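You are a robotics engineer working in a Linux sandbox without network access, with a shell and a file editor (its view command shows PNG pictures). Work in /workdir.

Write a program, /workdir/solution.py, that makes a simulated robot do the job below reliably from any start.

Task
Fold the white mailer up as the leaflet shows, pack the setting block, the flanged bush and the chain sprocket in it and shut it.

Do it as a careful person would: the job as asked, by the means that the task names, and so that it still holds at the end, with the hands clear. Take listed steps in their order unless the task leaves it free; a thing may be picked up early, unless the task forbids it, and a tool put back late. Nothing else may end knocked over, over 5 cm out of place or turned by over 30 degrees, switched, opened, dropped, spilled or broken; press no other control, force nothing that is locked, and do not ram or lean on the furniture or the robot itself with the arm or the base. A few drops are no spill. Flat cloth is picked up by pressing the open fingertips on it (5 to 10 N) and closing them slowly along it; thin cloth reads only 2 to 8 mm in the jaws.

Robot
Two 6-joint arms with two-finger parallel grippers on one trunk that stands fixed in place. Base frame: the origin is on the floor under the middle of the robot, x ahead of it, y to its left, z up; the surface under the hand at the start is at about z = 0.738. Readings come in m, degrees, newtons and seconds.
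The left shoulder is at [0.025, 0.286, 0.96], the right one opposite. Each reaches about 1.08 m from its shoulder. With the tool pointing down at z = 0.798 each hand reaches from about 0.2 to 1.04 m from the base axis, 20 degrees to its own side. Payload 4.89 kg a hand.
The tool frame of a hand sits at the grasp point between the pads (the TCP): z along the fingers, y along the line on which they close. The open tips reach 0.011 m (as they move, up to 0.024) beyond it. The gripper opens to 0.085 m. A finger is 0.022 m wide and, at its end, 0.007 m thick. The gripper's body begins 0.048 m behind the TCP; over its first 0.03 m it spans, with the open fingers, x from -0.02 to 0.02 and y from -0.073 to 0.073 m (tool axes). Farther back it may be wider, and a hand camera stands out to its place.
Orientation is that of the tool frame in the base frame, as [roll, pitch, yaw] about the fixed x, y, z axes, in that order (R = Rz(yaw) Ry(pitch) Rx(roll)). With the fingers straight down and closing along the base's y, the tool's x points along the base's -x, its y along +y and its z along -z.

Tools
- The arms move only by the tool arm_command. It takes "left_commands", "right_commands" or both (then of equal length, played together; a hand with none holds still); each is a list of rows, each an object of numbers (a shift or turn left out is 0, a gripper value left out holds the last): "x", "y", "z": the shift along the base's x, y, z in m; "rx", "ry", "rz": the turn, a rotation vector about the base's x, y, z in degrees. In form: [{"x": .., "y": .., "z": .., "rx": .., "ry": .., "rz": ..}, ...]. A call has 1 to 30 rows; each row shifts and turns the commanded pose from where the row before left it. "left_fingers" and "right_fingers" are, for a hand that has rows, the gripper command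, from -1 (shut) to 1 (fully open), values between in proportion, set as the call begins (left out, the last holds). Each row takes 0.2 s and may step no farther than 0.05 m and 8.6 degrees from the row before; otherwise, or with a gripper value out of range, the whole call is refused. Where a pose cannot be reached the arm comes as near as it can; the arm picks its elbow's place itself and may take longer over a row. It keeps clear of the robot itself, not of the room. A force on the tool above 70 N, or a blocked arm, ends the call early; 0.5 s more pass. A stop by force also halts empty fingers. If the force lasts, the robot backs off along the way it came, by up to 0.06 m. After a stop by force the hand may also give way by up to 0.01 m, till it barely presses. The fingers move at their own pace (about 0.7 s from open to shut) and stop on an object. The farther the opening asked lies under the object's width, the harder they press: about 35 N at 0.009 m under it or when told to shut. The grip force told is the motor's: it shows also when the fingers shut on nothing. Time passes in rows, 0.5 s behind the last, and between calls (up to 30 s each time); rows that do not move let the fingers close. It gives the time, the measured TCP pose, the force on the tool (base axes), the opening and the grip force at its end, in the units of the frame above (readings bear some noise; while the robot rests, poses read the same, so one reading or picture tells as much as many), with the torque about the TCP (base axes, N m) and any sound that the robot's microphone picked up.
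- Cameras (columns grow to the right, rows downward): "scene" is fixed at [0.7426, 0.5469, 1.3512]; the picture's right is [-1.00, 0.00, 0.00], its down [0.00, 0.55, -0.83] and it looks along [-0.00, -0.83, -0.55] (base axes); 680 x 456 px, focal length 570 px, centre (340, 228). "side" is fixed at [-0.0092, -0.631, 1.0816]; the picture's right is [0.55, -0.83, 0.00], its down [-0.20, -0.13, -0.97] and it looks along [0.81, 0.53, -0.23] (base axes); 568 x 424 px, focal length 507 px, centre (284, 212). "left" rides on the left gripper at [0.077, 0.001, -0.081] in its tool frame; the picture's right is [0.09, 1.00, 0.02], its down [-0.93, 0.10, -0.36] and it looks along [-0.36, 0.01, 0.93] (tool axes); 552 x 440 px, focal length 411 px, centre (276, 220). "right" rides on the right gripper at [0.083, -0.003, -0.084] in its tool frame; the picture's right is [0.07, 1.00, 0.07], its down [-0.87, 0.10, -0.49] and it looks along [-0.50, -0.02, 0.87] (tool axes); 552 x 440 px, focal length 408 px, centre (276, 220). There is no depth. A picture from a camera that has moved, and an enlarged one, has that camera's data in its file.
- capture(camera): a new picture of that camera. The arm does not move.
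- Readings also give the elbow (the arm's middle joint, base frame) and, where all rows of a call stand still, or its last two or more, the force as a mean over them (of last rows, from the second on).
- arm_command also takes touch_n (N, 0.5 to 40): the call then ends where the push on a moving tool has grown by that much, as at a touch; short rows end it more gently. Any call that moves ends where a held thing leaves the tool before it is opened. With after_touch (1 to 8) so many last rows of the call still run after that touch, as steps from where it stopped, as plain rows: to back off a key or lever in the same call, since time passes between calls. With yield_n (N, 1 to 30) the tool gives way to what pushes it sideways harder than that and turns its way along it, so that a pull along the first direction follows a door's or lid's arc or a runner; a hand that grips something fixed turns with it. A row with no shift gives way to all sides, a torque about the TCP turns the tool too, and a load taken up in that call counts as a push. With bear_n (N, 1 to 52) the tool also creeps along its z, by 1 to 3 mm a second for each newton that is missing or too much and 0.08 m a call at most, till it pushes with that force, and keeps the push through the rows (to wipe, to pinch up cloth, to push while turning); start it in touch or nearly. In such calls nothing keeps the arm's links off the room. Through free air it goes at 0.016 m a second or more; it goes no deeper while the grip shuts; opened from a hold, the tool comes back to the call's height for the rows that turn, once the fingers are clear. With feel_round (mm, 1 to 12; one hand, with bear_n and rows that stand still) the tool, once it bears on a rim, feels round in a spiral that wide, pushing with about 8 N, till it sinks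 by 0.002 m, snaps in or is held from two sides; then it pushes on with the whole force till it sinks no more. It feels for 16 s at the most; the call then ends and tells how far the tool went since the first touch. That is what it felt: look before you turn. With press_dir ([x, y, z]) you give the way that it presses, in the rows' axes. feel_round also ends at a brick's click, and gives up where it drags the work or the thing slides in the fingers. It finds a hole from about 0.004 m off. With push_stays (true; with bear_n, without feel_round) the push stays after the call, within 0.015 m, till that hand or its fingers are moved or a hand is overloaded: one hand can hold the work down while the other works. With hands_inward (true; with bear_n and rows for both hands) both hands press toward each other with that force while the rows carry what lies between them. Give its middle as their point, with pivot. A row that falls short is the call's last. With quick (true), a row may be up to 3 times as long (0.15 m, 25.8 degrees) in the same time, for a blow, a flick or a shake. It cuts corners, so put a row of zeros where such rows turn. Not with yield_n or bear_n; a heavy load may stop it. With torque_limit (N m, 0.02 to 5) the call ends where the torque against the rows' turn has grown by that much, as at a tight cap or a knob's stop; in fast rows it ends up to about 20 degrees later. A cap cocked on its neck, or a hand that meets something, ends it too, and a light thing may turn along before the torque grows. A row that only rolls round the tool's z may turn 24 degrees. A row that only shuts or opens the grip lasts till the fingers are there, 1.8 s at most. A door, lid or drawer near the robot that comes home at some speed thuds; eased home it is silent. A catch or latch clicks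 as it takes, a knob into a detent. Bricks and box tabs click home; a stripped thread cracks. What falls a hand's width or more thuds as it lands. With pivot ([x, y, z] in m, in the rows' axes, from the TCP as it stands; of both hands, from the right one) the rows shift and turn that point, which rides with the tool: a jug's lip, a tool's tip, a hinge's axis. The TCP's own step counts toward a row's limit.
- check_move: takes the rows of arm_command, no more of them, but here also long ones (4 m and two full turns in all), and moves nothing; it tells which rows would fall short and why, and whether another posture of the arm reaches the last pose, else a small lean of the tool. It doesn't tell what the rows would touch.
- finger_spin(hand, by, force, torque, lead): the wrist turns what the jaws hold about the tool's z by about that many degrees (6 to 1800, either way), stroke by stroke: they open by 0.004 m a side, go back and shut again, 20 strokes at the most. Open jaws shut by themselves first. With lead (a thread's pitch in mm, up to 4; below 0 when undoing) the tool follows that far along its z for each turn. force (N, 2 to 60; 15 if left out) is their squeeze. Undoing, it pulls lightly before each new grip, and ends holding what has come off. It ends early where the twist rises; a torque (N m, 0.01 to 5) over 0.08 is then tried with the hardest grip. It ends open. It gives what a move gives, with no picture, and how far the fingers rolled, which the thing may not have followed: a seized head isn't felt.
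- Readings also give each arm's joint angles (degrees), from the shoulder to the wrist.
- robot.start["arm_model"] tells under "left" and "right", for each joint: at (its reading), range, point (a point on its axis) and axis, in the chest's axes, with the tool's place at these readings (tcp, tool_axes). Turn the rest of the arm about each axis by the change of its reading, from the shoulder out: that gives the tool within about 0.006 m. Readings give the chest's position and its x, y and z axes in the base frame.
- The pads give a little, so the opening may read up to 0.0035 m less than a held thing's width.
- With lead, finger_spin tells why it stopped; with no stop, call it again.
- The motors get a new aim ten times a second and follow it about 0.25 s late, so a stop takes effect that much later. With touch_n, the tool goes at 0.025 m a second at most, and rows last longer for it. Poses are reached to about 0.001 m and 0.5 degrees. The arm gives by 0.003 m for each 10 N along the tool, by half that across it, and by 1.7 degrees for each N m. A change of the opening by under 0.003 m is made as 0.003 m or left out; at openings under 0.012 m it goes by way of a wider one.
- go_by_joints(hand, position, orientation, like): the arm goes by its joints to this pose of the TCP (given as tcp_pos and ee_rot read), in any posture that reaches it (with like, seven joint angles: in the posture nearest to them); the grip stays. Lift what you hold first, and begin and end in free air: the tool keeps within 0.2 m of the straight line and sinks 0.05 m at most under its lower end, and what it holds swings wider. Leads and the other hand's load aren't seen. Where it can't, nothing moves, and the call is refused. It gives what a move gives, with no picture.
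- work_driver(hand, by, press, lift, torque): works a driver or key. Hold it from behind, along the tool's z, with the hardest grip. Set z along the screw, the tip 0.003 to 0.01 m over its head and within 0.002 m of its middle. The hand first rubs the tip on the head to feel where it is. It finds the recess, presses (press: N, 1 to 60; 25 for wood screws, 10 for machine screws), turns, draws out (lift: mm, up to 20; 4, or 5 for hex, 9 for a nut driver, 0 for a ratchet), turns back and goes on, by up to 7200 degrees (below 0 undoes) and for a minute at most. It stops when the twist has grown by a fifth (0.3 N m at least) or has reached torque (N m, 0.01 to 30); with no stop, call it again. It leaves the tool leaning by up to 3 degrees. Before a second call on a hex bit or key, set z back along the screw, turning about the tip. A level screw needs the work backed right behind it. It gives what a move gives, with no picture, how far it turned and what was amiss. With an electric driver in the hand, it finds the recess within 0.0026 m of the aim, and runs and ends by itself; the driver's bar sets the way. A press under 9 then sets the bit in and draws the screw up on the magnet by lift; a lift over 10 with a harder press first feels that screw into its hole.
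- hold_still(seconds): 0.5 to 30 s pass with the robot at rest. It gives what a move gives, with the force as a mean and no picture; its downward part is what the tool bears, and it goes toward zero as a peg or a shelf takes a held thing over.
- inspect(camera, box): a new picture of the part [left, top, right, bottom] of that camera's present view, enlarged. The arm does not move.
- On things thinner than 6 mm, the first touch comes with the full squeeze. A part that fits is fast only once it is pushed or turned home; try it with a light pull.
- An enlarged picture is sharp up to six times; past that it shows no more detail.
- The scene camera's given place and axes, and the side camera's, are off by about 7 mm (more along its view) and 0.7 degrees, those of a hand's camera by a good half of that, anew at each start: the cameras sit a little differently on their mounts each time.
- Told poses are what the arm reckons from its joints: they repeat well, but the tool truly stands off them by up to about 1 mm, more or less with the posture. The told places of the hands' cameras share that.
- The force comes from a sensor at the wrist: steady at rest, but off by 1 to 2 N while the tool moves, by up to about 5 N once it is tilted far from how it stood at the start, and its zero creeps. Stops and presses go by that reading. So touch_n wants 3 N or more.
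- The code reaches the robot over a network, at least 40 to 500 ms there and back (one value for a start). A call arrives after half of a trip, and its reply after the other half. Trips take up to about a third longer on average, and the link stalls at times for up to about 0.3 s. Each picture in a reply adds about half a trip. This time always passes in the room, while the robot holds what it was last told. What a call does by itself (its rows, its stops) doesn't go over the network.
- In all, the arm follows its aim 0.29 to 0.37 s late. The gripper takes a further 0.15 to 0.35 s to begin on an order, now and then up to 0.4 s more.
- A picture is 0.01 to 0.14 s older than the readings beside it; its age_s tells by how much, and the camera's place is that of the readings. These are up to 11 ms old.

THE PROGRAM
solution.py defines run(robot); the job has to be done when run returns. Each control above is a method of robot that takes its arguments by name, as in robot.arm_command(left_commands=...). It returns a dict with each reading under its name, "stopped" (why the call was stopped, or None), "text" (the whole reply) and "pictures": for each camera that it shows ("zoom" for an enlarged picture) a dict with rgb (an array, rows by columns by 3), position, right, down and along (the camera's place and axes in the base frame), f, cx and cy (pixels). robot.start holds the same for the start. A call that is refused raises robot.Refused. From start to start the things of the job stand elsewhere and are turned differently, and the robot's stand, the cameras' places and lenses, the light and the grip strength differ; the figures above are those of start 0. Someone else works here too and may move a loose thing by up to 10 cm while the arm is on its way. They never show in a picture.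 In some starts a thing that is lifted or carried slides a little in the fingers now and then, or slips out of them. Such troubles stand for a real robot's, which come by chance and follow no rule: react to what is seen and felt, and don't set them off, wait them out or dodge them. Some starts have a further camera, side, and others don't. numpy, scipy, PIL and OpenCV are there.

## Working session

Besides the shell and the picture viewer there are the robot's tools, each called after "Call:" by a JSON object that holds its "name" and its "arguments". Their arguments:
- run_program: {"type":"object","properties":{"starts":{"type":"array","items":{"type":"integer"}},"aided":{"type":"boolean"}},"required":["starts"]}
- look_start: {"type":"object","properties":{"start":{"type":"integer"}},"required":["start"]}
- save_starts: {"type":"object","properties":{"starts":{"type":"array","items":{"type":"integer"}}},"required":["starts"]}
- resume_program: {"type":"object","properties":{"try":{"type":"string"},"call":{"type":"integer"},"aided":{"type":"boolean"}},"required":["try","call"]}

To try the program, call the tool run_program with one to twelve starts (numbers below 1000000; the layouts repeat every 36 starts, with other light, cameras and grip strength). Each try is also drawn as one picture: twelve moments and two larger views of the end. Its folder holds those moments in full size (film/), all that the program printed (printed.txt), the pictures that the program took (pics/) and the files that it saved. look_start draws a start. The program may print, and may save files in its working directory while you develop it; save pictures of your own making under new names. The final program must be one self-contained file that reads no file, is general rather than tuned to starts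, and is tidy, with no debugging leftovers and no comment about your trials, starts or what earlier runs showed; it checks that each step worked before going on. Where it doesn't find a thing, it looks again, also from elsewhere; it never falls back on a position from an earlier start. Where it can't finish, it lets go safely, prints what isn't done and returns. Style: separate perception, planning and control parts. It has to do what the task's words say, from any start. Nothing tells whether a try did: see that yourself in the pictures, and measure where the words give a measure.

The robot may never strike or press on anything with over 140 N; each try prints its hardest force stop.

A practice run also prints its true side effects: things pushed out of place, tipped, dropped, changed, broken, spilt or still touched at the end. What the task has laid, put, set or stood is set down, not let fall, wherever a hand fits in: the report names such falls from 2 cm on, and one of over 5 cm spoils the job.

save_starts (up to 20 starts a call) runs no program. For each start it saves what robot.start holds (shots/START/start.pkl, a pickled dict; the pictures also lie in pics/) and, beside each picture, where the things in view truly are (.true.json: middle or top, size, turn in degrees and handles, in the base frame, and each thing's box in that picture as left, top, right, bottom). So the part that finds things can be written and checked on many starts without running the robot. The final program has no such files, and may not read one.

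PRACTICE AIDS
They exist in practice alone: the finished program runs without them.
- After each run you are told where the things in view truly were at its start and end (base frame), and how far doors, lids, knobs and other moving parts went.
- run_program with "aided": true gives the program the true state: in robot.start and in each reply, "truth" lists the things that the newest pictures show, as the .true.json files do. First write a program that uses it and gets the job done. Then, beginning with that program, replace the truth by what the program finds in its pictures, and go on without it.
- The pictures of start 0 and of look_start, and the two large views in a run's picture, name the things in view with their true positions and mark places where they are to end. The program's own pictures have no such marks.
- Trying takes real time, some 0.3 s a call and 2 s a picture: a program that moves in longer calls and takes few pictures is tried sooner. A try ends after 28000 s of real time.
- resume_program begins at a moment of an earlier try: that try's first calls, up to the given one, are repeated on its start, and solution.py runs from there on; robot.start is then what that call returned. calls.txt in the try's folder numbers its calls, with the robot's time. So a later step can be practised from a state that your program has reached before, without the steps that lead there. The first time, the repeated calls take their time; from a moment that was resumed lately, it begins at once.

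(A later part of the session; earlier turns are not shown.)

Call:
{"name": "run_program", "arguments": {"starts": [402,405,408,411,414,417,420,423,426,429,432,435]}}

```text
start 402: the program ran to its end; ended at 1223 s after 525 calls; force stops 0; side effects: none; picture: runs/070_start402/film.png
truly, at the start (base frame, m): white mailer middle [0.759, 0.001, 0.737], turned -95.0 degrees; setting block middle [0.861, 0.27, 0.746], turned 178.0 degrees; white mailer inside top [0.763, 0.001, 0.739], turned -95.0 degrees; flanged bush middle [0.678, -0.256, 0.745], turned 151.0 degrees; chain sprocket middle [0.748, 0.228, 0.744], turned 10.0 degrees; white mailer right front ear middle [0.676, -0.095, 0.737], turned to -0.0 degrees (shut 90.0, open 0.0); white mailer right inner wall middle [0.746, -0.162, 0.737], turned to 0.0 degrees (shut 90.0, open 0.0); white mailer right wall top middle [0.748, -0.135, 0.737], turned to -0.0 degrees (shut 90.0, open 0.0); white mailer left inner wall middle [0.771, 0.163, 0.737], turned to 0.0 degrees (shut 90.0, open 0.0); white mailer right outer wall middle [0.75, -0.107, 0.737], turned to -0.0 degrees (shut 90.0, open 0.0); white mailer left front ear middle [0.692, 0.108, 0.737], turned to -0.0 degrees (shut 90.0, open 0.0); white mailer left wall top middle [0.769, 0.136, 0.737], turned to -0.0 degrees (shut 90.0, open 0.0); white mailer left outer wall middle [0.767, 0.109, 0.737], turned to -0.0 degrees (shut 90.0, open 0.0); white mailer right back ear middle [0.825, -0.107, 0.737], turned to 0.0 degrees (shut 90.0, open 0.0); white mailer front wall middle [0.683, 0.007, 0.737], turned to 0.0 degrees (shut 90.0, open 0.0); white mailer left back ear middle [0.841, 0.097, 0.737], turned to 0.0 degrees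 (shut 90.0, open 0.0)
truly, at the end (base frame, m): white mailer middle [0.683, 0.009, 0.737], turned -85.0 degrees; setting block middle [0.66, -0.007, 0.749], turned -85.0 degrees; white mailer inside top [0.687, 0.009, 0.738], turned -85.0 degrees; flanged bush middle [0.709, -0.02, 0.748], turned 150.0 degrees; chain sprocket middle [0.704, 0.042, 0.747], turned 19.0 degrees
truly, parts that move: white mailer right front ear turns from 90 (shut) to 0 (open) degrees: -0 at the start, -5.9 to 165.5 on the way, 89.4 at the end; white mailer right inner wall turns from 90 (shut) to 0 (open) degrees: 0 at the start, 0 to 109.3 on the way, 85.1 at the end; white mailer right wall top turns from 90 (shut) to 0 (open) degrees: -0 at the start, -0 to 99.5 on the way, 94.1 at the end; white mailer left inner wall turns from 90 (shut) to 0 (open) degrees: 0 at the start, 0 to 109.8 on the way, 86.2 at the end; white mailer right outer wall turns from 90 (shut) to 0 (open) degrees: -0 at the start, -0.6 to 90.5 on the way, 89.4 at the end; white mailer left front ear turns from 90 (shut) to 0 (open) degrees: -0 at the start, -2.9 to 172 on the way, 89.4 at the end; white mailer left wall top turns from 90 (shut) to 0 (open) degrees: -0 at the start, -0 to 98.2 on the way, 93 at the end; white mailer left outer wall turns from 90 (shut) to 0 (open) degrees: -0 at the start, -1.9 to 90.5 on the way, 89.4 at the end
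The mailer is folded, packed and shut.

start 405: the program ran to its end; ended at 1381 s after 590 calls; force stops 0; side effects: none; picture: runs/070_start405/film.png
truly, at the start (base frame, m): white mailer middle [0.744, -0.325, 0.737], turned -2.0 degrees; setting block middle [0.744, -0.534, 0.745], turned -36.0 degrees; white mailer inside top [0.744, -0.321, 0.738], turned -2.0 degrees; flanged bush middle [0.838, 0.142, 0.745], turned -112.0 degrees; chain sprocket middle [0.815, -0.005, 0.745], turned -78.0 degrees; white mailer left front ear middle [0.638, -0.396, 0.737], turned to -0.0 degrees (shut 90.0, open 0.0); white mailer left inner wall middle [0.581, -0.319, 0.737], turned to -0.0 degrees (shut 90.0, open 0.0); white mailer left wall top middle [0.608, -0.32, 0.737], turned to -0.0 degrees (shut 90.0, open 0.0); white mailer left outer wall middle [0.636, -0.321, 0.737], turned to -0.0 degrees (shut 90.0, open 0.0); white mailer left lid wing middle [0.66, -0.17, 0.737], turned to 0.0 degrees (shut 90.0, open 0.0); white mailer tuck flap middle [0.753, -0.104, 0.737], turned to -0.0 degrees (shut 90.0, open 0.0); white mailer front wall middle [0.74, -0.401, 0.737], turned to 0.0 degrees (shut 90.0, open 0.0); white mailer left back ear middle [0.645, -0.247, 0.737], turned to 0.0 degrees (shut 90.0, open 0.0); white mailer lid middle [0.75, -0.175, 0.737], turned to -0.0 degrees (shut 90.0, open 0.0)
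truly, at the end (base frame, m): white mailer middle [0.694, -0.018, 0.737], turned -101.0 degrees; setting block middle [0.671, -0.027, 0.748], turned -101.0 degrees; white mailer inside top [0.698, -0.019, 0.738], turned -101.0 degrees; flanged bush middle [0.71, -0.053, 0.748], turned -109.0 degrees; chain sprocket middle [0.721, 0.01, 0.748], turned -73.0 degrees
truly, parts that move: white mailer left front ear turns from 90 (shut) to 0 (open) degrees: -0 at the start, -5.7 to 167.9 on the way, 89.4 at the end; white mailer left inner wall turns from 90 (shut) to 0 (open) degrees: -0 at the start, -0 to 111.4 on the way, 85.9 at the end; white mailer left wall top turns from 90 (shut) to 0 (open) degrees: -0 at the start, -0 to 99.3 on the way, 93.3 at the end; white mailer left outer wall turns from 90 (shut) to 0 (open) degrees: -0 at the start, -0.7 to 90.4 on the way, 89.4 at the end; white mailer left lid wing turns from 90 (shut) to 0 (open) degrees: 0 at the start, 0 to 155.6 on the way, 93.2 at the end; white mailer tuck flap turns from 90 (shut) to 0 (open) degrees: -0 at the start, -0 to 97.3 on the way, 87.9 at the end; white mailer front wall turns from 90 (shut) to 0 (open) degrees: 0 at the start, 0 to 137.6 on the way, 89.3 at the end; white mailer left back ear turns from 90 (shut) to 0 (open) degrees: 0 at the start, -1.4 to 167.6 on the way, 89.4 at the end
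The mailer is folded, packed and shut.

start 408: the program ran to its end; ended at 1098 s after 531 calls; force stops 0; side effects: none; picture: runs/070_start408/film.png
truly, at the start (base frame, m): white mailer middle [0.776, 0.251, 0.745], turned 130.0 degrees; setting block middle [0.831, 0.431, 0.753], turned 169.0 degrees; white mailer inside top [0.773, 0.248, 0.747], turned 130.0 degrees; flanged bush middle [0.87, 0.515, 0.753], turned 98.0 degrees; chain sprocket middle [0.764, -0.048, 0.753], turned 33.0 degrees; white mailer right inner wall middle [0.672, 0.376, 0.745], turned to 0.0 degrees (shut 90.0, open 0.0); white mailer right back ear middle [0.654, 0.281, 0.745], turned to 0.0 degrees (shut 90.0, open 0.0); white mailer right wall top middle [0.689, 0.355, 0.745], turned to 0.0 degrees (shut 90.0, open 0.0); white mailer right lid wing middle [0.603, 0.222, 0.745], turned to 0.0 degrees (shut 90.0, open 0.0); white mailer right outer wall middle [0.707, 0.334, 0.745], turned to -0.0 degrees (shut 90.0, open 0.0); white mailer tuck flap middle [0.607, 0.109, 0.745], turned to -0.0 degrees (shut 90.0, open 0.0); white mailer left lid wing middle [0.718, 0.085, 0.745], turned to 0.0 degrees (shut 90.0, open 0.0); white mailer right front ear middle [0.768, 0.377, 0.745], turned to -0.0 degrees (shut 90.0, open 0.0); white mailer lid middle [0.661, 0.154, 0.745], turned to -0.0 degrees (shut 90.0, open 0.0); white mailer back wall middle [0.718, 0.202, 0.745], turned to -0.0 degrees (shut 90.0, open 0.0); white mailer left back ear middle [0.785, 0.125, 0.745], turned to 0.0 degrees (shut 90.0, open 0.0)
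truly, at the end (base frame, m): white mailer middle [0.729, 0.017, 0.745], turned -82.0 degrees; setting block middle [0.71, 0.001, 0.756], turned 98.0 degrees; white mailer inside top [0.733, 0.017, 0.747], turned -82.0 degrees; flanged bush middle [0.758, -0.01, 0.756], turned 99.0 degrees; chain sprocket middle [0.749, 0.053, 0.756], turned 26.0 degrees
truly, parts that move: white mailer right inner wall turns from 90 (shut) to 0 (open) degrees: 0 at the start, 0 to 109 on the way, 84.9 at the end; white mailer right back ear turns from 90 (shut) to 0 (open) degrees: 0 at the start, -1.4 to 165 on the way, 89.4 at the end; white mailer right wall top turns from 90 (shut) to 0 (open) degrees: 0 at the start, -0.1 to 99.4 on the way, 94.2 at the end; white mailer right lid wing turns from 90 (shut) to 0 (open) degrees: 0 at the start, 0 to 153.1 on the way, 91.7 at the end; white mailer right outer wall turns from 90 (shut) to 0 (open) degrees: -0 at the start, -0.6 to 90.4 on the way, 89.4 at the end; white mailer tuck flap turns from 90 (shut) to 0 (open) degrees: -0 at the start, -0 to 97.8 on the way, 87.9 at the end; white mailer left lid wing turns from 90 (shut) to 0 (open) degrees: 0 at the start, -3.3 to 148.4 on the way, 88.8 at the end; white mailer right front ear turns from 90 (shut) to 0 (open) degrees: -0 at the start, -5.5 to 165.6 on the way, 89.4 at the end
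The mailer is folded, packed and shut.

start 411: the program ran to its end; ended at 1126 s after 513 calls; force stops 0; side effects: none; picture: runs/070_start411/film.png
truly, at the start (base frame, m): white mailer middle [0.785, 0.011, 0.743], turned -121.0 degrees; setting block middle [0.832, 0.259, 0.751], turned -144.0 degrees; white mailer inside top [0.788, 0.009, 0.745], turned -121.0 degrees; flanged bush middle [0.776, -0.208, 0.752], turned 0.0 degrees; chain sprocket middle [0.965, 0.105, 0.751], turned -164.0 degrees; white mailer right inner wall middle [0.7, -0.128, 0.743], turned to 0.0 degrees (shut 90.0, open 0.0); white mailer right wall top middle [0.714, -0.105, 0.743], turned to -0.0 degrees (shut 90.0, open 0.0); white mailer right back ear middle [0.795, -0.115, 0.743], turned to 0.0 degrees (shut 90.0, open 0.0); white mailer right outer wall middle [0.729, -0.081, 0.743], turned to -0.0 degrees (shut 90.0, open 0.0); white mailer right lid wing middle [0.868, -0.144, 0.743], turned to 0.0 degrees (shut 90.0, open 0.0); white mailer right front ear middle [0.668, -0.037, 0.743], turned to -0.0 degrees (shut 90.0, open 0.0); white mailer back wall middle [0.85, -0.028, 0.743], turned to -0.0 degrees (shut 90.0, open 0.0); white mailer lid middle [0.913, -0.067, 0.743], turned to -0.0 degrees (shut 90.0, open 0.0); white mailer front wall middle [0.72, 0.051, 0.743], turned to 0.0 degrees (shut 90.0, open 0.0); white mailer tuck flap middle [0.973, -0.104, 0.743], turned to -0.0 degrees (shut 90.0, open 0.0); white mailer left front ear middle [0.774, 0.137, 0.743], turned to -0.0 degrees (shut 90.0, open 0.0)
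truly, at the end (base frame, m): white mailer middle [0.683, -0.016, 0.743], turned -100.0 degrees; setting block middle [0.66, -0.025, 0.753], turned -100.0 degrees; white mailer inside top [0.687, -0.017, 0.745], turned -100.0 degrees; flanged bush middle [0.7, -0.05, 0.755], turned -23.0 degrees; chain sprocket middle [0.71, 0.011, 0.754], turned -156.0 degrees
truly, parts that move: white mailer right inner wall turns from 90 (shut) to 0 (open) degrees: 0 at the start, 0 to 109 on the way, 85.8 at the end; white mailer right wall top turns from 90 (shut) to 0 (open) degrees: -0 at the start, -0 to 97.5 on the way, 93.4 at the end; white mailer right back ear turns from 90 (shut) to 0 (open) degrees: 0 at the start, -5 to 172 on the way, 89.4 at the end; white mailer right outer wall turns from 90 (shut) to 0 (open) degrees: -0 at the start, -1.8 to 90.4 on the way, 89.4 at the end; white mailer right lid wing turns from 90 (shut) to 0 (open) degrees: 0 at the start, -3.9 to 151.7 on the way, 90.8 at the end; white mailer right front ear turns from 90 (shut) to 0 (open) degrees: -0 at the start, -2.8 to 166 on the way, 89.4 at the end; white mailer back wall turns from 90 (shut) to 0 (open) degrees: -0 at the start, -0.1 to 136.9 on the way, 91.2 at the end; white mailer lid turns from 90 (shut) to 0 (open) degrees: -0 at the start, -1 to 91.5 on the way, 91.5 at the end
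The mailer is folded, packed and shut.

start 414: the program ran to its end; ended at 514 s after 198 calls; force stops 0; side effects: none; picture: runs/070_start414/film.png
truly, at the start (base frame, m): white mailer middle [0.77, 0.145, 0.739], turned -96.0 degrees; setting block middle [0.827, -0.098, 0.748], turned 167.0 degrees; white mailer inside top [0.774, 0.145, 0.741], turned -96.0 degrees; flanged bush middle [0.781, 0.546, 0.747], turned -180.0 degrees; chain sprocket middle [0.827, 0.479, 0.747], turned -47.0 degrees; white mailer left front ear middle [0.707, 0.255, 0.739], turned to -0.0 degrees (shut 90.0, open 0.0); white mailer left inner wall middle [0.787, 0.307, 0.739], turned to 0.0 degrees (shut 90.0, open 0.0); white mailer right front ear middle [0.685, 0.052, 0.739], turned to -0.0 degrees (shut 90.0, open 0.0); white mailer left wall top middle [0.785, 0.28, 0.739], turned to -0.0 degrees (shut 90.0, open 0.0); white mailer front wall middle [0.695, 0.153, 0.739], turned to 0.0 degrees (shut 90.0, open 0.0); white mailer left outer wall middle [0.782, 0.253, 0.739], turned to -0.0 degrees (shut 90.0, open 0.0); white mailer right inner wall middle [0.753, -0.017, 0.739], turned to 0.0 degrees (shut 90.0, open 0.0); white mailer right wall top middle [0.756, 0.01, 0.739], turned to -0.0 degrees (shut 90.0, open 0.0); white mailer right outer wall middle [0.759, 0.038, 0.739], turned to -0.0 degrees (shut 90.0, open 0.0); white mailer right back ear middle [0.833, 0.036, 0.739], turned to 0.0 degrees (shut 90.0, open 0.0); white mailer left back ear middle [0.855, 0.239, 0.739], turned to 0.0 degrees (shut 90.0, open 0.0)
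truly, at the end (base frame, m): white mailer middle [0.677, -0.01, 0.739], turned 7.0 degrees; setting block middle [0.93, -0.19, 0.748], turned 136.0 degrees; white mailer inside top [0.677, -0.006, 0.741], turned 7.0 degrees; flanged bush middle [0.781, 0.546, 0.747], turned -180.0 degrees; chain sprocket middle [0.827, 0.479, 0.747], turned -47.0 degrees; white mailer right front ear middle [0.786, -0.058, 0.76], turned to -1.3 degrees (shut 90.0, open 0.0); white mailer right lid wing middle [0.756, 0.08, 0.835], turned to 0.0 degrees (shut 90.0, open 0.0); white mailer tuck flap middle [0.665, 0.088, 0.902], turned to 0.0 degrees (shut 90.0, open 0.0); white mailer right inner wall middle [0.839, 0.011, 0.74], turned to 0.4 degrees (shut 90.0, open 0.0); white mailer right wall top middle [0.812, 0.007, 0.739], turned to 0.3 degrees (shut 90.0, open 0.0); white mailer right outer wall middle [0.784, 0.004, 0.739], turned to 0.1 degrees (shut 90.0, open 0.0); white mailer front wall middle [0.685, -0.071, 0.761], turned to 65.8 degrees (shut 90.0, open 0.0); white mailer lid middle [0.667, 0.068, 0.834], turned to -0.9 degrees (shut 90.0, open 0.0); white mailer right back ear middle [0.771, 0.061, 0.761], turned to -1.4 degrees (shut 90.0, open 0.0); white mailer back wall middle [0.67, 0.047, 0.763], turned to 74.3 degrees (shut 90.0, open 0.0); white mailer left lid wing middle [0.578, 0.057, 0.835], turned to -0.6 degrees (shut 90.0, open 0.0)
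truly, parts that move: white mailer left front ear turns from 90 (shut) to 0 (open) degrees: -0 at the start, -2.5 to 0.1 on the way, -1.3 at the end; white mailer left inner wall turns from 90 (shut) to 0 (open) degrees: 0 at the start, 0 to 0.1 on the way, 0 at the end; white mailer right front ear turns from 90 (shut) to 0 (open) degrees: -0 at the start, -5.5 to -0 on the way, -1.3 at the end; white mailer left wall top turns from 90 (shut) to 0 (open) degrees: -0 at the start, -0 to -0 on the way, -0 at the end; white mailer front wall turns from 90 (shut) to 0 (open) degrees: 0 at the start, -0.1 to 137.5 on the way, 65.8 at the end; white mailer left outer wall turns from 90 (shut) to 0 (open) degrees: -0 at the start, -2.1 to -0 on the way, -1.2 at the end; white mailer right inner wall turns from 90 (shut) to 0 (open) degrees: 0 at the start, 0 to 0.4 on the way, 0.4 at the end; white mailer right wall top turns from 90 (shut) to 0 (open) degrees: -0 at the start, -0 to 0.3 on the way, 0.3 at the end
Stopped: the right arm has no posture for a pose. Not done: turn the mailer to the front; fold in the ears; roll the side walls over the ears; pack the parts; fold the lid's wings and flap; shut the lid.
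The right hand could not draw back: a pose is out of reach.

start 417: the program ran to its end; ended at 1120 s after 514 calls; force stops 0; side effects: none; picture: runs/070_start417/film.png
truly, at the start (base frame, m): white mailer middle [0.744, 0.07, 0.738], turned 17.0 degrees; setting block middle [0.756, -0.153, 0.745], turned -40.0 degrees; white mailer inside top [0.743, 0.074, 0.739], turned 17.0 degrees; flanged bush middle [0.815, 0.409, 0.746], turned -9.0 degrees; chain sprocket middle [0.753, 0.356, 0.745], turned 132.0 degrees; white mailer left front ear middle [0.668, -0.031, 0.738], turned to -0.0 degrees (shut 90.0, open 0.0); white mailer tuck flap middle [0.681, 0.282, 0.738], turned to -0.0 degrees (shut 90.0, open 0.0); white mailer left inner wall middle [0.588, 0.023, 0.738], turned to -0.0 degrees (shut 90.0, open 0.0); white mailer left wall top middle [0.614, 0.031, 0.738], turned to -0.0 degrees (shut 90.0, open 0.0); white mailer front wall middle [0.766, -0.003, 0.738], turned to 0.0 degrees (shut 90.0, open 0.0); white mailer left outer wall middle [0.641, 0.039, 0.738], turned to -0.0 degrees (shut 90.0, open 0.0); white mailer left lid wing middle [0.615, 0.189, 0.738], turned to 0.0 degrees (shut 90.0, open 0.0); white mailer lid middle [0.701, 0.214, 0.738], turned to -0.0 degrees (shut 90.0, open 0.0); white mailer right lid wing middle [0.787, 0.24, 0.738], turned to 0.0 degrees (shut 90.0, open 0.0)
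truly, at the end (base frame, m): white mailer middle [0.666, -0.003, 0.738], turned -96.0 degrees; setting block middle [0.644, -0.013, 0.748], turned -96.0 degrees; white mailer inside top [0.67, -0.004, 0.739], turned -96.0 degrees; flanged bush middle [0.686, -0.035, 0.748], turned -13.0 degrees; chain sprocket middle [0.69, 0.027, 0.748], turned 131.0 degrees
truly, parts that move: white mailer left front ear turns from 90 (shut) to 0 (open) degrees: -0 at the start, -4 to 163.9 on the way, 89.4 at the end; white mailer tuck flap turns from 90 (shut) to 0 (open) degrees: -0 at the start, -0 to 97.3 on the way, 87.9 at the end; white mailer left inner wall turns from 90 (shut) to 0 (open) degrees: -0 at the start, -0 to 109 on the way, 85 at the end; white mailer left wall top turns from 90 (shut) to 0 (open) degrees: -0 at the start, -0 to 99.4 on the way, 94.1 at the end; white mailer front wall turns from 90 (shut) to 0 (open) degrees: 0 at the start, 0 to 137 on the way, 89.3 at the end; white mailer left outer wall turns from 90 (shut) to 0 (open) degrees: -0 at the start, -0.5 to 90.5 on the way, 89.4 at the end; white mailer left lid wing turns from 90 (shut) to 0 (open) degrees: 0 at the start, -0.1 to 161.4 on the way, 96.2 at the end; white mailer lid turns from 90 (shut) to 0 (open) degrees: -0 at the start, -0.1 to 91.5 on the way, 91.5 at the end
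The mailer is folded, packed and shut.

start 420: the program ran to its end; ended at 469 s after 188 calls; force stops 0; side effects: none; picture: runs/070_start420/film.png
truly, at the start (base frame, m): white mailer middle [0.781, -0.071, 0.735], turned -106.0 degrees; setting block middle [0.828, 0.196, 0.743], turned -38.0 degrees; white mailer inside top [0.785, -0.072, 0.736], turned -106.0 degrees; flanged bush middle [0.849, 0.366, 0.743], turned -1.0 degrees; chain sprocket middle [0.942, -0.344, 0.743], turned -55.0 degrees; white mailer right front ear middle [0.681, -0.148, 0.735], turned to -0.0 degrees (shut 90.0, open 0.0); white mailer left front ear middle [0.738, 0.048, 0.735], turned to -0.0 degrees (shut 90.0, open 0.0); white mailer right inner wall middle [0.736, -0.227, 0.735], turned to 0.0 degrees (shut 90.0, open 0.0); white mailer right wall top middle [0.743, -0.202, 0.735], turned to -0.0 degrees (shut 90.0, open 0.0); white mailer right outer wall middle [0.751, -0.175, 0.735], turned to -0.0 degrees (shut 90.0, open 0.0); white mailer left inner wall middle [0.827, 0.085, 0.735], turned to 0.0 degrees (shut 90.0, open 0.0); white mailer front wall middle [0.708, -0.05, 0.735], turned to 0.0 degrees (shut 90.0, open 0.0); white mailer left wall top middle [0.819, 0.059, 0.735], turned to -0.0 degrees (shut 90.0, open 0.0); white mailer left outer wall middle [0.811, 0.033, 0.735], turned to -0.0 degrees (shut 90.0, open 0.0)
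truly, at the end (base frame, m): white mailer middle [0.665, -0.022, 0.735], turned 5.0 degrees; setting block middle [0.886, 0.26, 0.743], turned -38.0 degrees; white mailer inside top [0.665, -0.018, 0.736], turned 5.0 degrees; flanged bush middle [0.849, 0.366, 0.743], turned -1.0 degrees; chain sprocket middle [0.942, -0.344, 0.743], turned -55.0 degrees; white mailer right lid wing middle [0.749, 0.058, 0.832], turned to 0.0 degrees (shut 90.0, open 0.0); white mailer right front ear middle [0.772, -0.074, 0.756], turned to -1.3 degrees (shut 90.0, open 0.0); white mailer tuck flap middle [0.658, 0.066, 0.9], turned to 0.0 degrees (shut 90.0, open 0.0); white mailer right wall top middle [0.801, -0.011, 0.735], turned to -0.1 degrees (shut 90.0, open 0.0); white mailer right inner wall middle [0.828, -0.009, 0.736], turned to 0.0 degrees (shut 90.0, open 0.0); white mailer lid middle [0.66, 0.051, 0.831], turned to 0.2 degrees (shut 90.0, open 0.0); white mailer right outer wall middle [0.773, -0.014, 0.735], turned to 0.5 degrees (shut 90.0, open 0.0); white mailer front wall middle [0.67, -0.082, 0.757], turned to 69.3 degrees (shut 90.0, open 0.0); white mailer right back ear middle [0.763, 0.043, 0.757], turned to -1.4 degrees (shut 90.0, open 0.0); white mailer back wall middle [0.661, 0.034, 0.759], turned to 77.3 degrees (shut 90.0, open 0.0); white mailer left lid wing middle [0.57, 0.044, 0.832], turned to -0.3 degrees (shut 90.0, open 0.0)
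truly, parts that move: white mailer right front ear turns from 90 (shut) to 0 (open) degrees: -0 at the start, -4.5 to -0 on the way, -1.3 at the end; white mailer left front ear turns from 90 (shut) to 0 (open) degrees: -0 at the start, -2.6 to -0 on the way, -1.3 at the end; white mailer right inner wall turns from 90 (shut) to 0 (open) degrees: 0 at the start, 0 to 0.1 on the way, 0 at the end; white mailer right wall top turns from 90 (shut) to 0 (open) degrees: -0 at the start, -0.1 to -0 on the way, -0.1 at the end; white mailer right outer wall turns from 90 (shut) to 0 (open) degrees: -0 at the start, -0.5 to 0.9 on the way, 0.5 at the end; white mailer left inner wall turns from 90 (shut) to 0 (open) degrees: 0 at the start, 0 to 0 on the way, 0 at the end; white mailer front wall turns from 90 (shut) to 0 (open) degrees: 0 at the start, -0.1 to 137.2 on the way, 69.3 at the end; white mailer left wall top turns from 90 (shut) to 0 (open) degrees: -0 at the start, -0 to -0 on the way, -0 at the end
Stopped: the right arm has no posture for a pose. Not done: turn the mailer to the front; fold in the ears; roll the side walls over the ears; pack the parts; fold the lid's wings and flap; shut the lid.
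The right hand could not draw back: a pose is out of reach.

start 423: the program ran to its end; ended at 1109 s after 518 calls; force stops 1, the hardest at 70 N; side effects: none; picture: runs/070_start423/film.png
truly, at the start (base frame, m): white mailer middle [0.798, -0.154, 0.75], turned -136.0 degrees; setting block middle [0.814, -0.442, 0.757], turned -65.0 degrees; white mailer inside top [0.801, -0.157, 0.751], turned -136.0 degrees; flanged bush middle [0.852, 0.212, 0.759], turned 30.0 degrees; chain sprocket middle [0.846, 0.273, 0.757], turned 155.0 degrees; white mailer right inner wall middle [0.681, -0.267, 0.75], turned to 0.0 degrees (shut 90.0, open 0.0); white mailer right back ear middle [0.776, -0.278, 0.75], turned to 0.0 degrees (shut 90.0, open 0.0); white mailer right wall top middle [0.7, -0.248, 0.75], turned to -0.0 degrees (shut 90.0, open 0.0); white mailer right lid wing middle [0.839, -0.325, 0.75], turned to 0.0 degrees (shut 90.0, open 0.0); white mailer right outer wall middle [0.721, -0.229, 0.75], turned to -0.0 degrees (shut 90.0, open 0.0); white mailer right front ear middle [0.673, -0.171, 0.75], turned to -0.0 degrees (shut 90.0, open 0.0); white mailer lid middle [0.903, -0.262, 0.75], turned to -0.0 degrees (shut 90.0, open 0.0); white mailer back wall middle [0.851, -0.209, 0.75], turned to -0.0 degrees (shut 90.0, open 0.0); white mailer tuck flap middle [0.951, -0.314, 0.75], turned to -0.0 degrees (shut 90.0, open 0.0); white mailer front wall middle [0.746, -0.099, 0.75], turned to 0.0 degrees (shut 90.0, open 0.0); white mailer left front ear middle [0.82, -0.029, 0.75], turned to -0.0 degrees (shut 90.0, open 0.0)
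truly, at the end (base frame, m): white mailer middle [0.705, 0.006, 0.749], turned -87.0 degrees; setting block middle [0.685, -0.008, 0.76], turned -87.0 degrees; white mailer inside top [0.709, 0.007, 0.751], turned -87.0 degrees; flanged bush middle [0.73, -0.022, 0.761], turned 47.0 degrees; chain sprocket middle [0.726, 0.04, 0.76], turned 169.0 degrees
truly, parts that move: white mailer right inner wall turns from 90 (shut) to 0 (open) degrees: 0 at the start, -0.1 to 110 on the way, 85.1 at the end; white mailer right back ear turns from 90 (shut) to 0 (open) degrees: 0 at the start, -1.4 to 172 on the way, 89.4 at the end; white mailer right wall top turns from 90 (shut) to 0 (open) degrees: -0 at the start, -0 to 99.5 on the way, 94.1 at the end; white mailer right lid wing turns from 90 (shut) to 0 (open) degrees: 0 at the start, 0 to 155.5 on the way, 93.1 at the end; white mailer right outer wall turns from 90 (shut) to 0 (open) degrees: -0 at the start, -0.5 to 90.5 on the way, 89.4 at the end; white mailer right front ear turns from 90 (shut) to 0 (open) degrees: -0 at the start, -5.1 to 166.2 on the way, 89.4 at the end; white mailer lid turns from 90 (shut) to 0 (open) degrees: -0 at the start, -0.6 to 91.5 on the way, 91.5 at the end; white mailer back wall turns from 90 (shut) to 0 (open) degrees: -0 at the start, -0 to 137 on the way, 91.2 at the end
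The mailer is folded, packed and shut.

start 426: the program ran to its end; ended at 1157 s after 523 calls; force stops 0; side effects: none; picture: runs/070_start426/film.png
truly, at the start (base frame, m): white mailer middle [0.727, 0.284, 0.747], turned 139.0 degrees; setting block middle [0.922, -0.091, 0.755], turned -150.0 degrees; white mailer inside top [0.725, 0.281, 0.748], turned 139.0 degrees; flanged bush middle [0.688, 0.599, 0.754], turned 91.0 degrees; chain sprocket middle [0.78, 0.602, 0.755], turned -94.0 degrees; white mailer tuck flap middle [0.583, 0.117, 0.747], turned to -0.0 degrees (shut 90.0, open 0.0); white mailer left lid wing middle [0.696, 0.111, 0.747], turned to 0.0 degrees (shut 90.0, open 0.0); white mailer lid middle [0.629, 0.17, 0.747], turned to -0.0 degrees (shut 90.0, open 0.0); white mailer right lid wing middle [0.561, 0.228, 0.747], turned to 0.0 degrees (shut 90.0, open 0.0); white mailer right inner wall middle [0.604, 0.39, 0.747], turned to 0.0 degrees (shut 90.0, open 0.0); white mailer left back ear middle [0.756, 0.161, 0.747], turned to 0.0 degrees (shut 90.0, open 0.0); white mailer back wall middle [0.678, 0.226, 0.747], turned to -0.0 degrees (shut 90.0, open 0.0); white mailer right wall top middle [0.625, 0.373, 0.747], turned to -0.0 degrees (shut 90.0, open 0.0); white mailer right back ear middle [0.601, 0.294, 0.747], turned to 0.0 degrees (shut 90.0, open 0.0); white mailer right outer wall middle [0.646, 0.355, 0.747], turned to -0.0 degrees (shut 90.0, open 0.0); white mailer right front ear middle [0.699, 0.407, 0.747], turned to -0.0 degrees (shut 90.0, open 0.0)
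truly, at the end (base frame, m): white mailer middle [0.668, 0.021, 0.746], turned -75.0 degrees; setting block middle [0.648, 0.002, 0.758], turned -75.0 degrees; white mailer inside top [0.671, 0.022, 0.748], turned -75.0 degrees; flanged bush middle [0.699, -0.002, 0.757], turned 90.0 degrees; chain sprocket middle [0.678, 0.057, 0.758], turned -90.0 degrees
truly, parts that move: white mailer tuck flap turns from 90 (shut) to 0 (open) degrees: -0 at the start, -0 to 97.3 on the way, 87.9 at the end; white mailer left lid wing turns from 90 (shut) to 0 (open) degrees: 0 at the start, -3.2 to 153.6 on the way, 92 at the end; white mailer lid turns from 90 (shut) to 0 (open) degrees: -0 at the start, -0.7 to 91.5 on the way, 91.5 at the end; white mailer right lid wing turns from 90 (shut) to 0 (open) degrees: 0 at the start, -0.1 to 154.6 on the way, 92.6 at the end; white mailer right inner wall turns from 90 (shut) to 0 (open) degrees: 0 at the start, 0 to 109.9 on the way, 85.1 at the end; white mailer left back ear turns from 90 (shut) to 0 (open) degrees: 0 at the start, -4.8 to 167 on the way, 89.4 at the end; white mailer back wall turns from 90 (shut) to 0 (open) degrees: -0 at the start, -0 to 136.8 on the way, 91.2 at the end; white mailer right wall top turns from 90 (shut) to 0 (open) degrees: -0 at the start, -0 to 99 on the way, 94.1 at the end
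The mailer is folded, packed and shut.

start 429: the program ran to its end; ended at 1246 s after 536 calls; force stops 0; side effects: none; picture: runs/070_start429/film.png
truly, at the start (base frame, m): white mailer middle [0.784, 0.2, 0.75], turned -116.0 degrees; setting block middle [0.686, -0.068, 0.757], turned 147.0 degrees; white mailer inside top [0.788, 0.199, 0.751], turned -116.0 degrees; flanged bush middle [0.799, 0.417, 0.758], turned 11.0 degrees; chain sprocket middle [0.75, 0.527, 0.758], turned 112.0 degrees; white mailer right inner wall middle [0.714, 0.054, 0.75], turned to 0.0 degrees (shut 90.0, open 0.0); white mailer right wall top middle [0.725, 0.078, 0.75], turned to -0.0 degrees (shut 90.0, open 0.0); white mailer right front ear middle [0.673, 0.141, 0.75], turned to -0.0 degrees (shut 90.0, open 0.0); white mailer right outer wall middle [0.737, 0.103, 0.75], turned to -0.0 degrees (shut 90.0, open 0.0); white mailer right back ear middle [0.807, 0.076, 0.75], turned to 0.0 degrees (shut 90.0, open 0.0); white mailer front wall middle [0.716, 0.233, 0.75], turned to 0.0 degrees (shut 90.0, open 0.0); white mailer left front ear middle [0.761, 0.325, 0.75], turned to -0.0 degrees (shut 90.0, open 0.0); white mailer right lid wing middle [0.882, 0.054, 0.75], turned to 0.0 degrees (shut 90.0, open 0.0); white mailer left outer wall middle [0.831, 0.298, 0.75], turned to -0.0 degrees (shut 90.0, open 0.0); white mailer back wall middle [0.853, 0.167, 0.75], turned to -0.0 degrees (shut 90.0, open 0.0); white mailer left wall top middle [0.843, 0.323, 0.75], turned to -0.0 degrees (shut 90.0, open 0.0)
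truly, at the end (base frame, m): white mailer middle [0.699, 0.015, 0.75], turned -80.0 degrees; setting block middle [0.681, -0.001, 0.76], turned 100.0 degrees; white mailer inside top [0.703, 0.016, 0.751], turned -80.0 degrees; flanged bush middle [0.728, -0.011, 0.761], turned 17.0 degrees; chain sprocket middle [0.717, 0.052, 0.761], turned 113.0 degrees
truly, parts that move: white mailer right inner wall turns from 90 (shut) to 0 (open) degrees: 0 at the start, 0 to 108.7 on the way, 85.1 at the end; white mailer right wall top turns from 90 (shut) to 0 (open) degrees: -0 at the start, -0 to 99.5 on the way, 94 at the end; white mailer right front ear turns from 90 (shut) to 0 (open) degrees: -0 at the start, -4.7 to 172 on the way, 89.4 at the end; white mailer right outer wall turns from 90 (shut) to 0 (open) degrees: -0 at the start, -0.5 to 90.5 on the way, 89.4 at the end; white mailer right back ear turns from 90 (shut) to 0 (open) degrees: 0 at the start, -1.4 to 166.4 on the way, 89.4 at the end; white mailer front wall turns from 90 (shut) to 0 (open) degrees: 0 at the start, 0 to 137.3 on the way, 89.3 at the end; white mailer left front ear turns from 90 (shut) to 0 (open) degrees: -0 at the start, -2.8 to 172 on the way, 89.4 at the end; white mailer right lid wing turns from 90 (shut) to 0 (open) degrees: 0 at the start, 0 to 154.9 on the way, 92.8 at the end
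The mailer is folded, packed and shut.

start 432: the program ran to its end; ended at 1119 s after 540 calls; force stops 0; side effects: none; picture: runs/070_start432/film.png
truly, at the start (base frame, m): white mailer middle [0.794, -0.172, 0.74], turned -126.0 degrees; setting block middle [0.712, 0.052, 0.748], turned 137.0 degrees; white mailer inside top [0.797, -0.174, 0.741], turned -126.0 degrees; flanged bush middle [0.836, 0.033, 0.748], turned -114.0 degrees; chain sprocket middle [0.762, -0.503, 0.748], turned 171.0 degrees; white mailer right inner wall middle [0.699, -0.304, 0.74], turned to 0.0 degrees (shut 90.0, open 0.0); white mailer right wall top middle [0.715, -0.282, 0.74], turned to -0.0 degrees (shut 90.0, open 0.0); white mailer right outer wall middle [0.731, -0.259, 0.74], turned to -0.0 degrees (shut 90.0, open 0.0); white mailer right back ear middle [0.795, -0.298, 0.74], turned to 0.0 degrees (shut 90.0, open 0.0); white mailer right front ear middle [0.674, -0.211, 0.74], turned to -0.0 degrees (shut 90.0, open 0.0); white mailer right lid wing middle [0.865, -0.333, 0.74], turned to 0.0 degrees (shut 90.0, open 0.0); white mailer back wall middle [0.856, -0.216, 0.74], turned to -0.0 degrees (shut 90.0, open 0.0); white mailer lid middle [0.916, -0.26, 0.74], turned to -0.0 degrees (shut 90.0, open 0.0); white mailer front wall middle [0.733, -0.127, 0.74], turned to 0.0 degrees (shut 90.0, open 0.0); white mailer left front ear middle [0.793, -0.045, 0.74], turned to -0.0 degrees (shut 90.0, open 0.0)
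truly, at the end (base frame, m): white mailer middle [0.687, -0.016, 0.74], turned -102.0 degrees; setting block middle [0.663, -0.024, 0.751], turned 78.0 degrees; white mailer inside top [0.691, -0.017, 0.741], turned -102.0 degrees; flanged bush middle [0.704, -0.05, 0.751], turned -107.0 degrees; chain sprocket middle [0.712, 0.013, 0.751], turned 166.0 degrees
truly, parts that move: white mailer right inner wall turns from 90 (shut) to 0 (open) degrees: 0 at the start, 0 to 110 on the way, 85.8 at the end; white mailer right wall top turns from 90 (shut) to 0 (open) degrees: -0 at the start, -0 to 95.1 on the way, 93.4 at the end; white mailer right outer wall turns from 90 (shut) to 0 (open) degrees: -0 at the start, -1.9 to 90.5 on the way, 89.4 at the end; white mailer right back ear turns from 90 (shut) to 0 (open) degrees: 0 at the start, -5.5 to 166.1 on the way, 89.4 at the end; white mailer right front ear turns from 90 (shut) to 0 (open) degrees: -0 at the start, -3.2 to 166.9 on the way, 89.4 at the end; white mailer right lid wing turns from 90 (shut) to 0 (open) degrees: 0 at the start, -3.5 to 158.2 on the way, 94.8 at the end; white mailer back wall turns from 90 (shut) to 0 (open) degrees: -0 at the start, -0 to 136.7 on the way, 91.2 at the end; white mailer lid turns from 90 (shut) to 0 (open) degrees: -0 at the start, -0.6 to 91.5 on the way, 91.5 at the end
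The mailer is folded, packed and shut.

start 435: the program ran to its end; ended at 1188 s after 494 calls; force stops 0; side effects: none; picture: runs/070_start435/film.png
truly, at the start (base frame, m): white mailer middle [0.805, 0.123, 0.744], turned 57.0 degrees; setting block middle [0.946, 0.418, 0.753], turned 108.0 degrees; white mailer inside top [0.801, 0.125, 0.746], turned 57.0 degrees; flanged bush middle [0.804, 0.324, 0.753], turned -122.0 degrees; chain sprocket middle [0.847, -0.275, 0.752], turned -119.0 degrees; white mailer left inner wall middle [0.716, -0.014, 0.744], turned to 0.0 degrees (shut 90.0, open 0.0); white mailer right lid wing middle [0.726, 0.28, 0.744], turned to 0.0 degrees (shut 90.0, open 0.0); white mailer left wall top middle [0.731, 0.009, 0.744], turned to -0.0 degrees (shut 90.0, open 0.0); white mailer tuck flap middle [0.619, 0.243, 0.744], turned to -0.0 degrees (shut 90.0, open 0.0); white mailer left front ear middle [0.812, -0.003, 0.744], turned to -0.0 degrees (shut 90.0, open 0.0); white mailer left outer wall middle [0.746, 0.032, 0.744], turned to -0.0 degrees (shut 90.0, open 0.0); white mailer lid middle [0.678, 0.204, 0.744], turned to -0.0 degrees (shut 90.0, open 0.0); white mailer right back ear middle [0.797, 0.249, 0.744], turned to 0.0 degrees (shut 90.0, open 0.0); white mailer left back ear middle [0.686, 0.078, 0.744], turned to 0.0 degrees (shut 90.0, open 0.0); white mailer back wall middle [0.741, 0.164, 0.744], turned to -0.0 degrees (shut 90.0, open 0.0); white mailer left lid wing middle [0.629, 0.13, 0.744], turned to 0.0 degrees (shut 90.0, open 0.0)
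truly, at the end (base frame, m): white mailer middle [0.697, -0.009, 0.744], turned -98.0 degrees; setting block middle [0.671, -0.019, 0.756], turned 82.0 degrees; white mailer inside top [0.701, -0.009, 0.746], turned -98.0 degrees; flanged bush middle [0.716, -0.042, 0.756], turned -122.0 degrees; chain sprocket middle [0.722, 0.021, 0.755], turned -137.0 degrees
truly, parts that move: white mailer left inner wall turns from 90 (shut) to 0 (open) degrees: 0 at the start, 0 to 109.6 on the way, 85.1 at the end; white mailer right lid wing turns from 90 (shut) to 0 (open) degrees: 0 at the start, -3.4 to 156.1 on the way, 93.5 at the end; white mailer left wall top turns from 90 (shut) to 0 (open) degrees: -0 at the start, -0 to 99.5 on the way, 94.1 at the end; white mailer tuck flap turns from 90 (shut) to 0 (open) degrees: -0 at the start, -0 to 97.3 on the way, 87.9 at the end; white mailer left front ear turns from 90 (shut) to 0 (open) degrees: -0 at the start, -4.8 to 165.3 on the way, 89.4 at the end; white mailer left outer wall turns from 90 (shut) to 0 (open) degrees: -0 at the start, -0.5 to 90.5 on the way, 89.4 at the end; white mailer lid turns from 90 (shut) to 0 (open) degrees: -0 at the start, -0.8 to 91.5 on the way, 91.5 at the end; white mailer right back ear turns from 90 (shut) to 0 (open) degrees: 0 at the start, -4 to 170.9 on the way, 89.4 at the end
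The mailer is folded, packed and shut.
```

```bash
cd /workdir; ls; ls runs | tail -20; wc -l src/*.py; cat runs/070_start414/printed.txt; tail -30 runs/070_start414/calls.txt
```

```text
__pycache__
dev
pics
runs
shots
solution.py
src
start0
w
068_start237
068_start245
068_start267
068_start282
068_start288
068_start298
068_start94
069_start282
070_start402
070_start405
070_start408
070_start411
070_start414
070_start417
070_start420
070_start423
070_start426
070_start429
070_start432
070_start435
  124 src/a_geometry.py
  101 src/b1_shapes.py
  315 src/b2_vision.py
  193 src/b3_things.py
   77 src/c0_arm.py
  362 src/c1_plans.py
  190 src/d_control.py
  651 src/e_job.py
  107 src/z_debug.py
 2120 total
Stopped: the right arm has no posture for a pose. Not done: turn the mailer to the front; fold in the ears; roll the side walls over the ears; pack the parts; fold the lid's wings and flap; shut the lid.
The right hand could not draw back: a pose is out of reach.
169 421.8 s capture
170 427.1 s arm_command
171 429.6 s go_by_joints
172 432.5 s go_by_joints
173 435.0 s arm_command
174 436.1 s arm_command
175 437.7 s arm_command
176 439.8 s arm_command
177 445.7 s arm_command
178 464.6 s hold_still
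179 467.6 s arm_command
180 469.6 s arm_command
181 472.4 s arm_command
182 476.3 s go_by_joints
183 478.9 s go_by_joints
184 481.8 s arm_command
185 482.2 s capture
186 484.8 s arm_command
187 485.1 s capture
188 490.1 s arm_command
189 491.9 s arm_command
190 493.8 s arm_command
191 495.6 s arm_command
192 497.7 s arm_command
193 502.9 s arm_command
194 503.3 s capture
195 505.0 s arm_command
196 509.6 s arm_command
197 511.0 s arm_command
198 513.7 s arm_command
```

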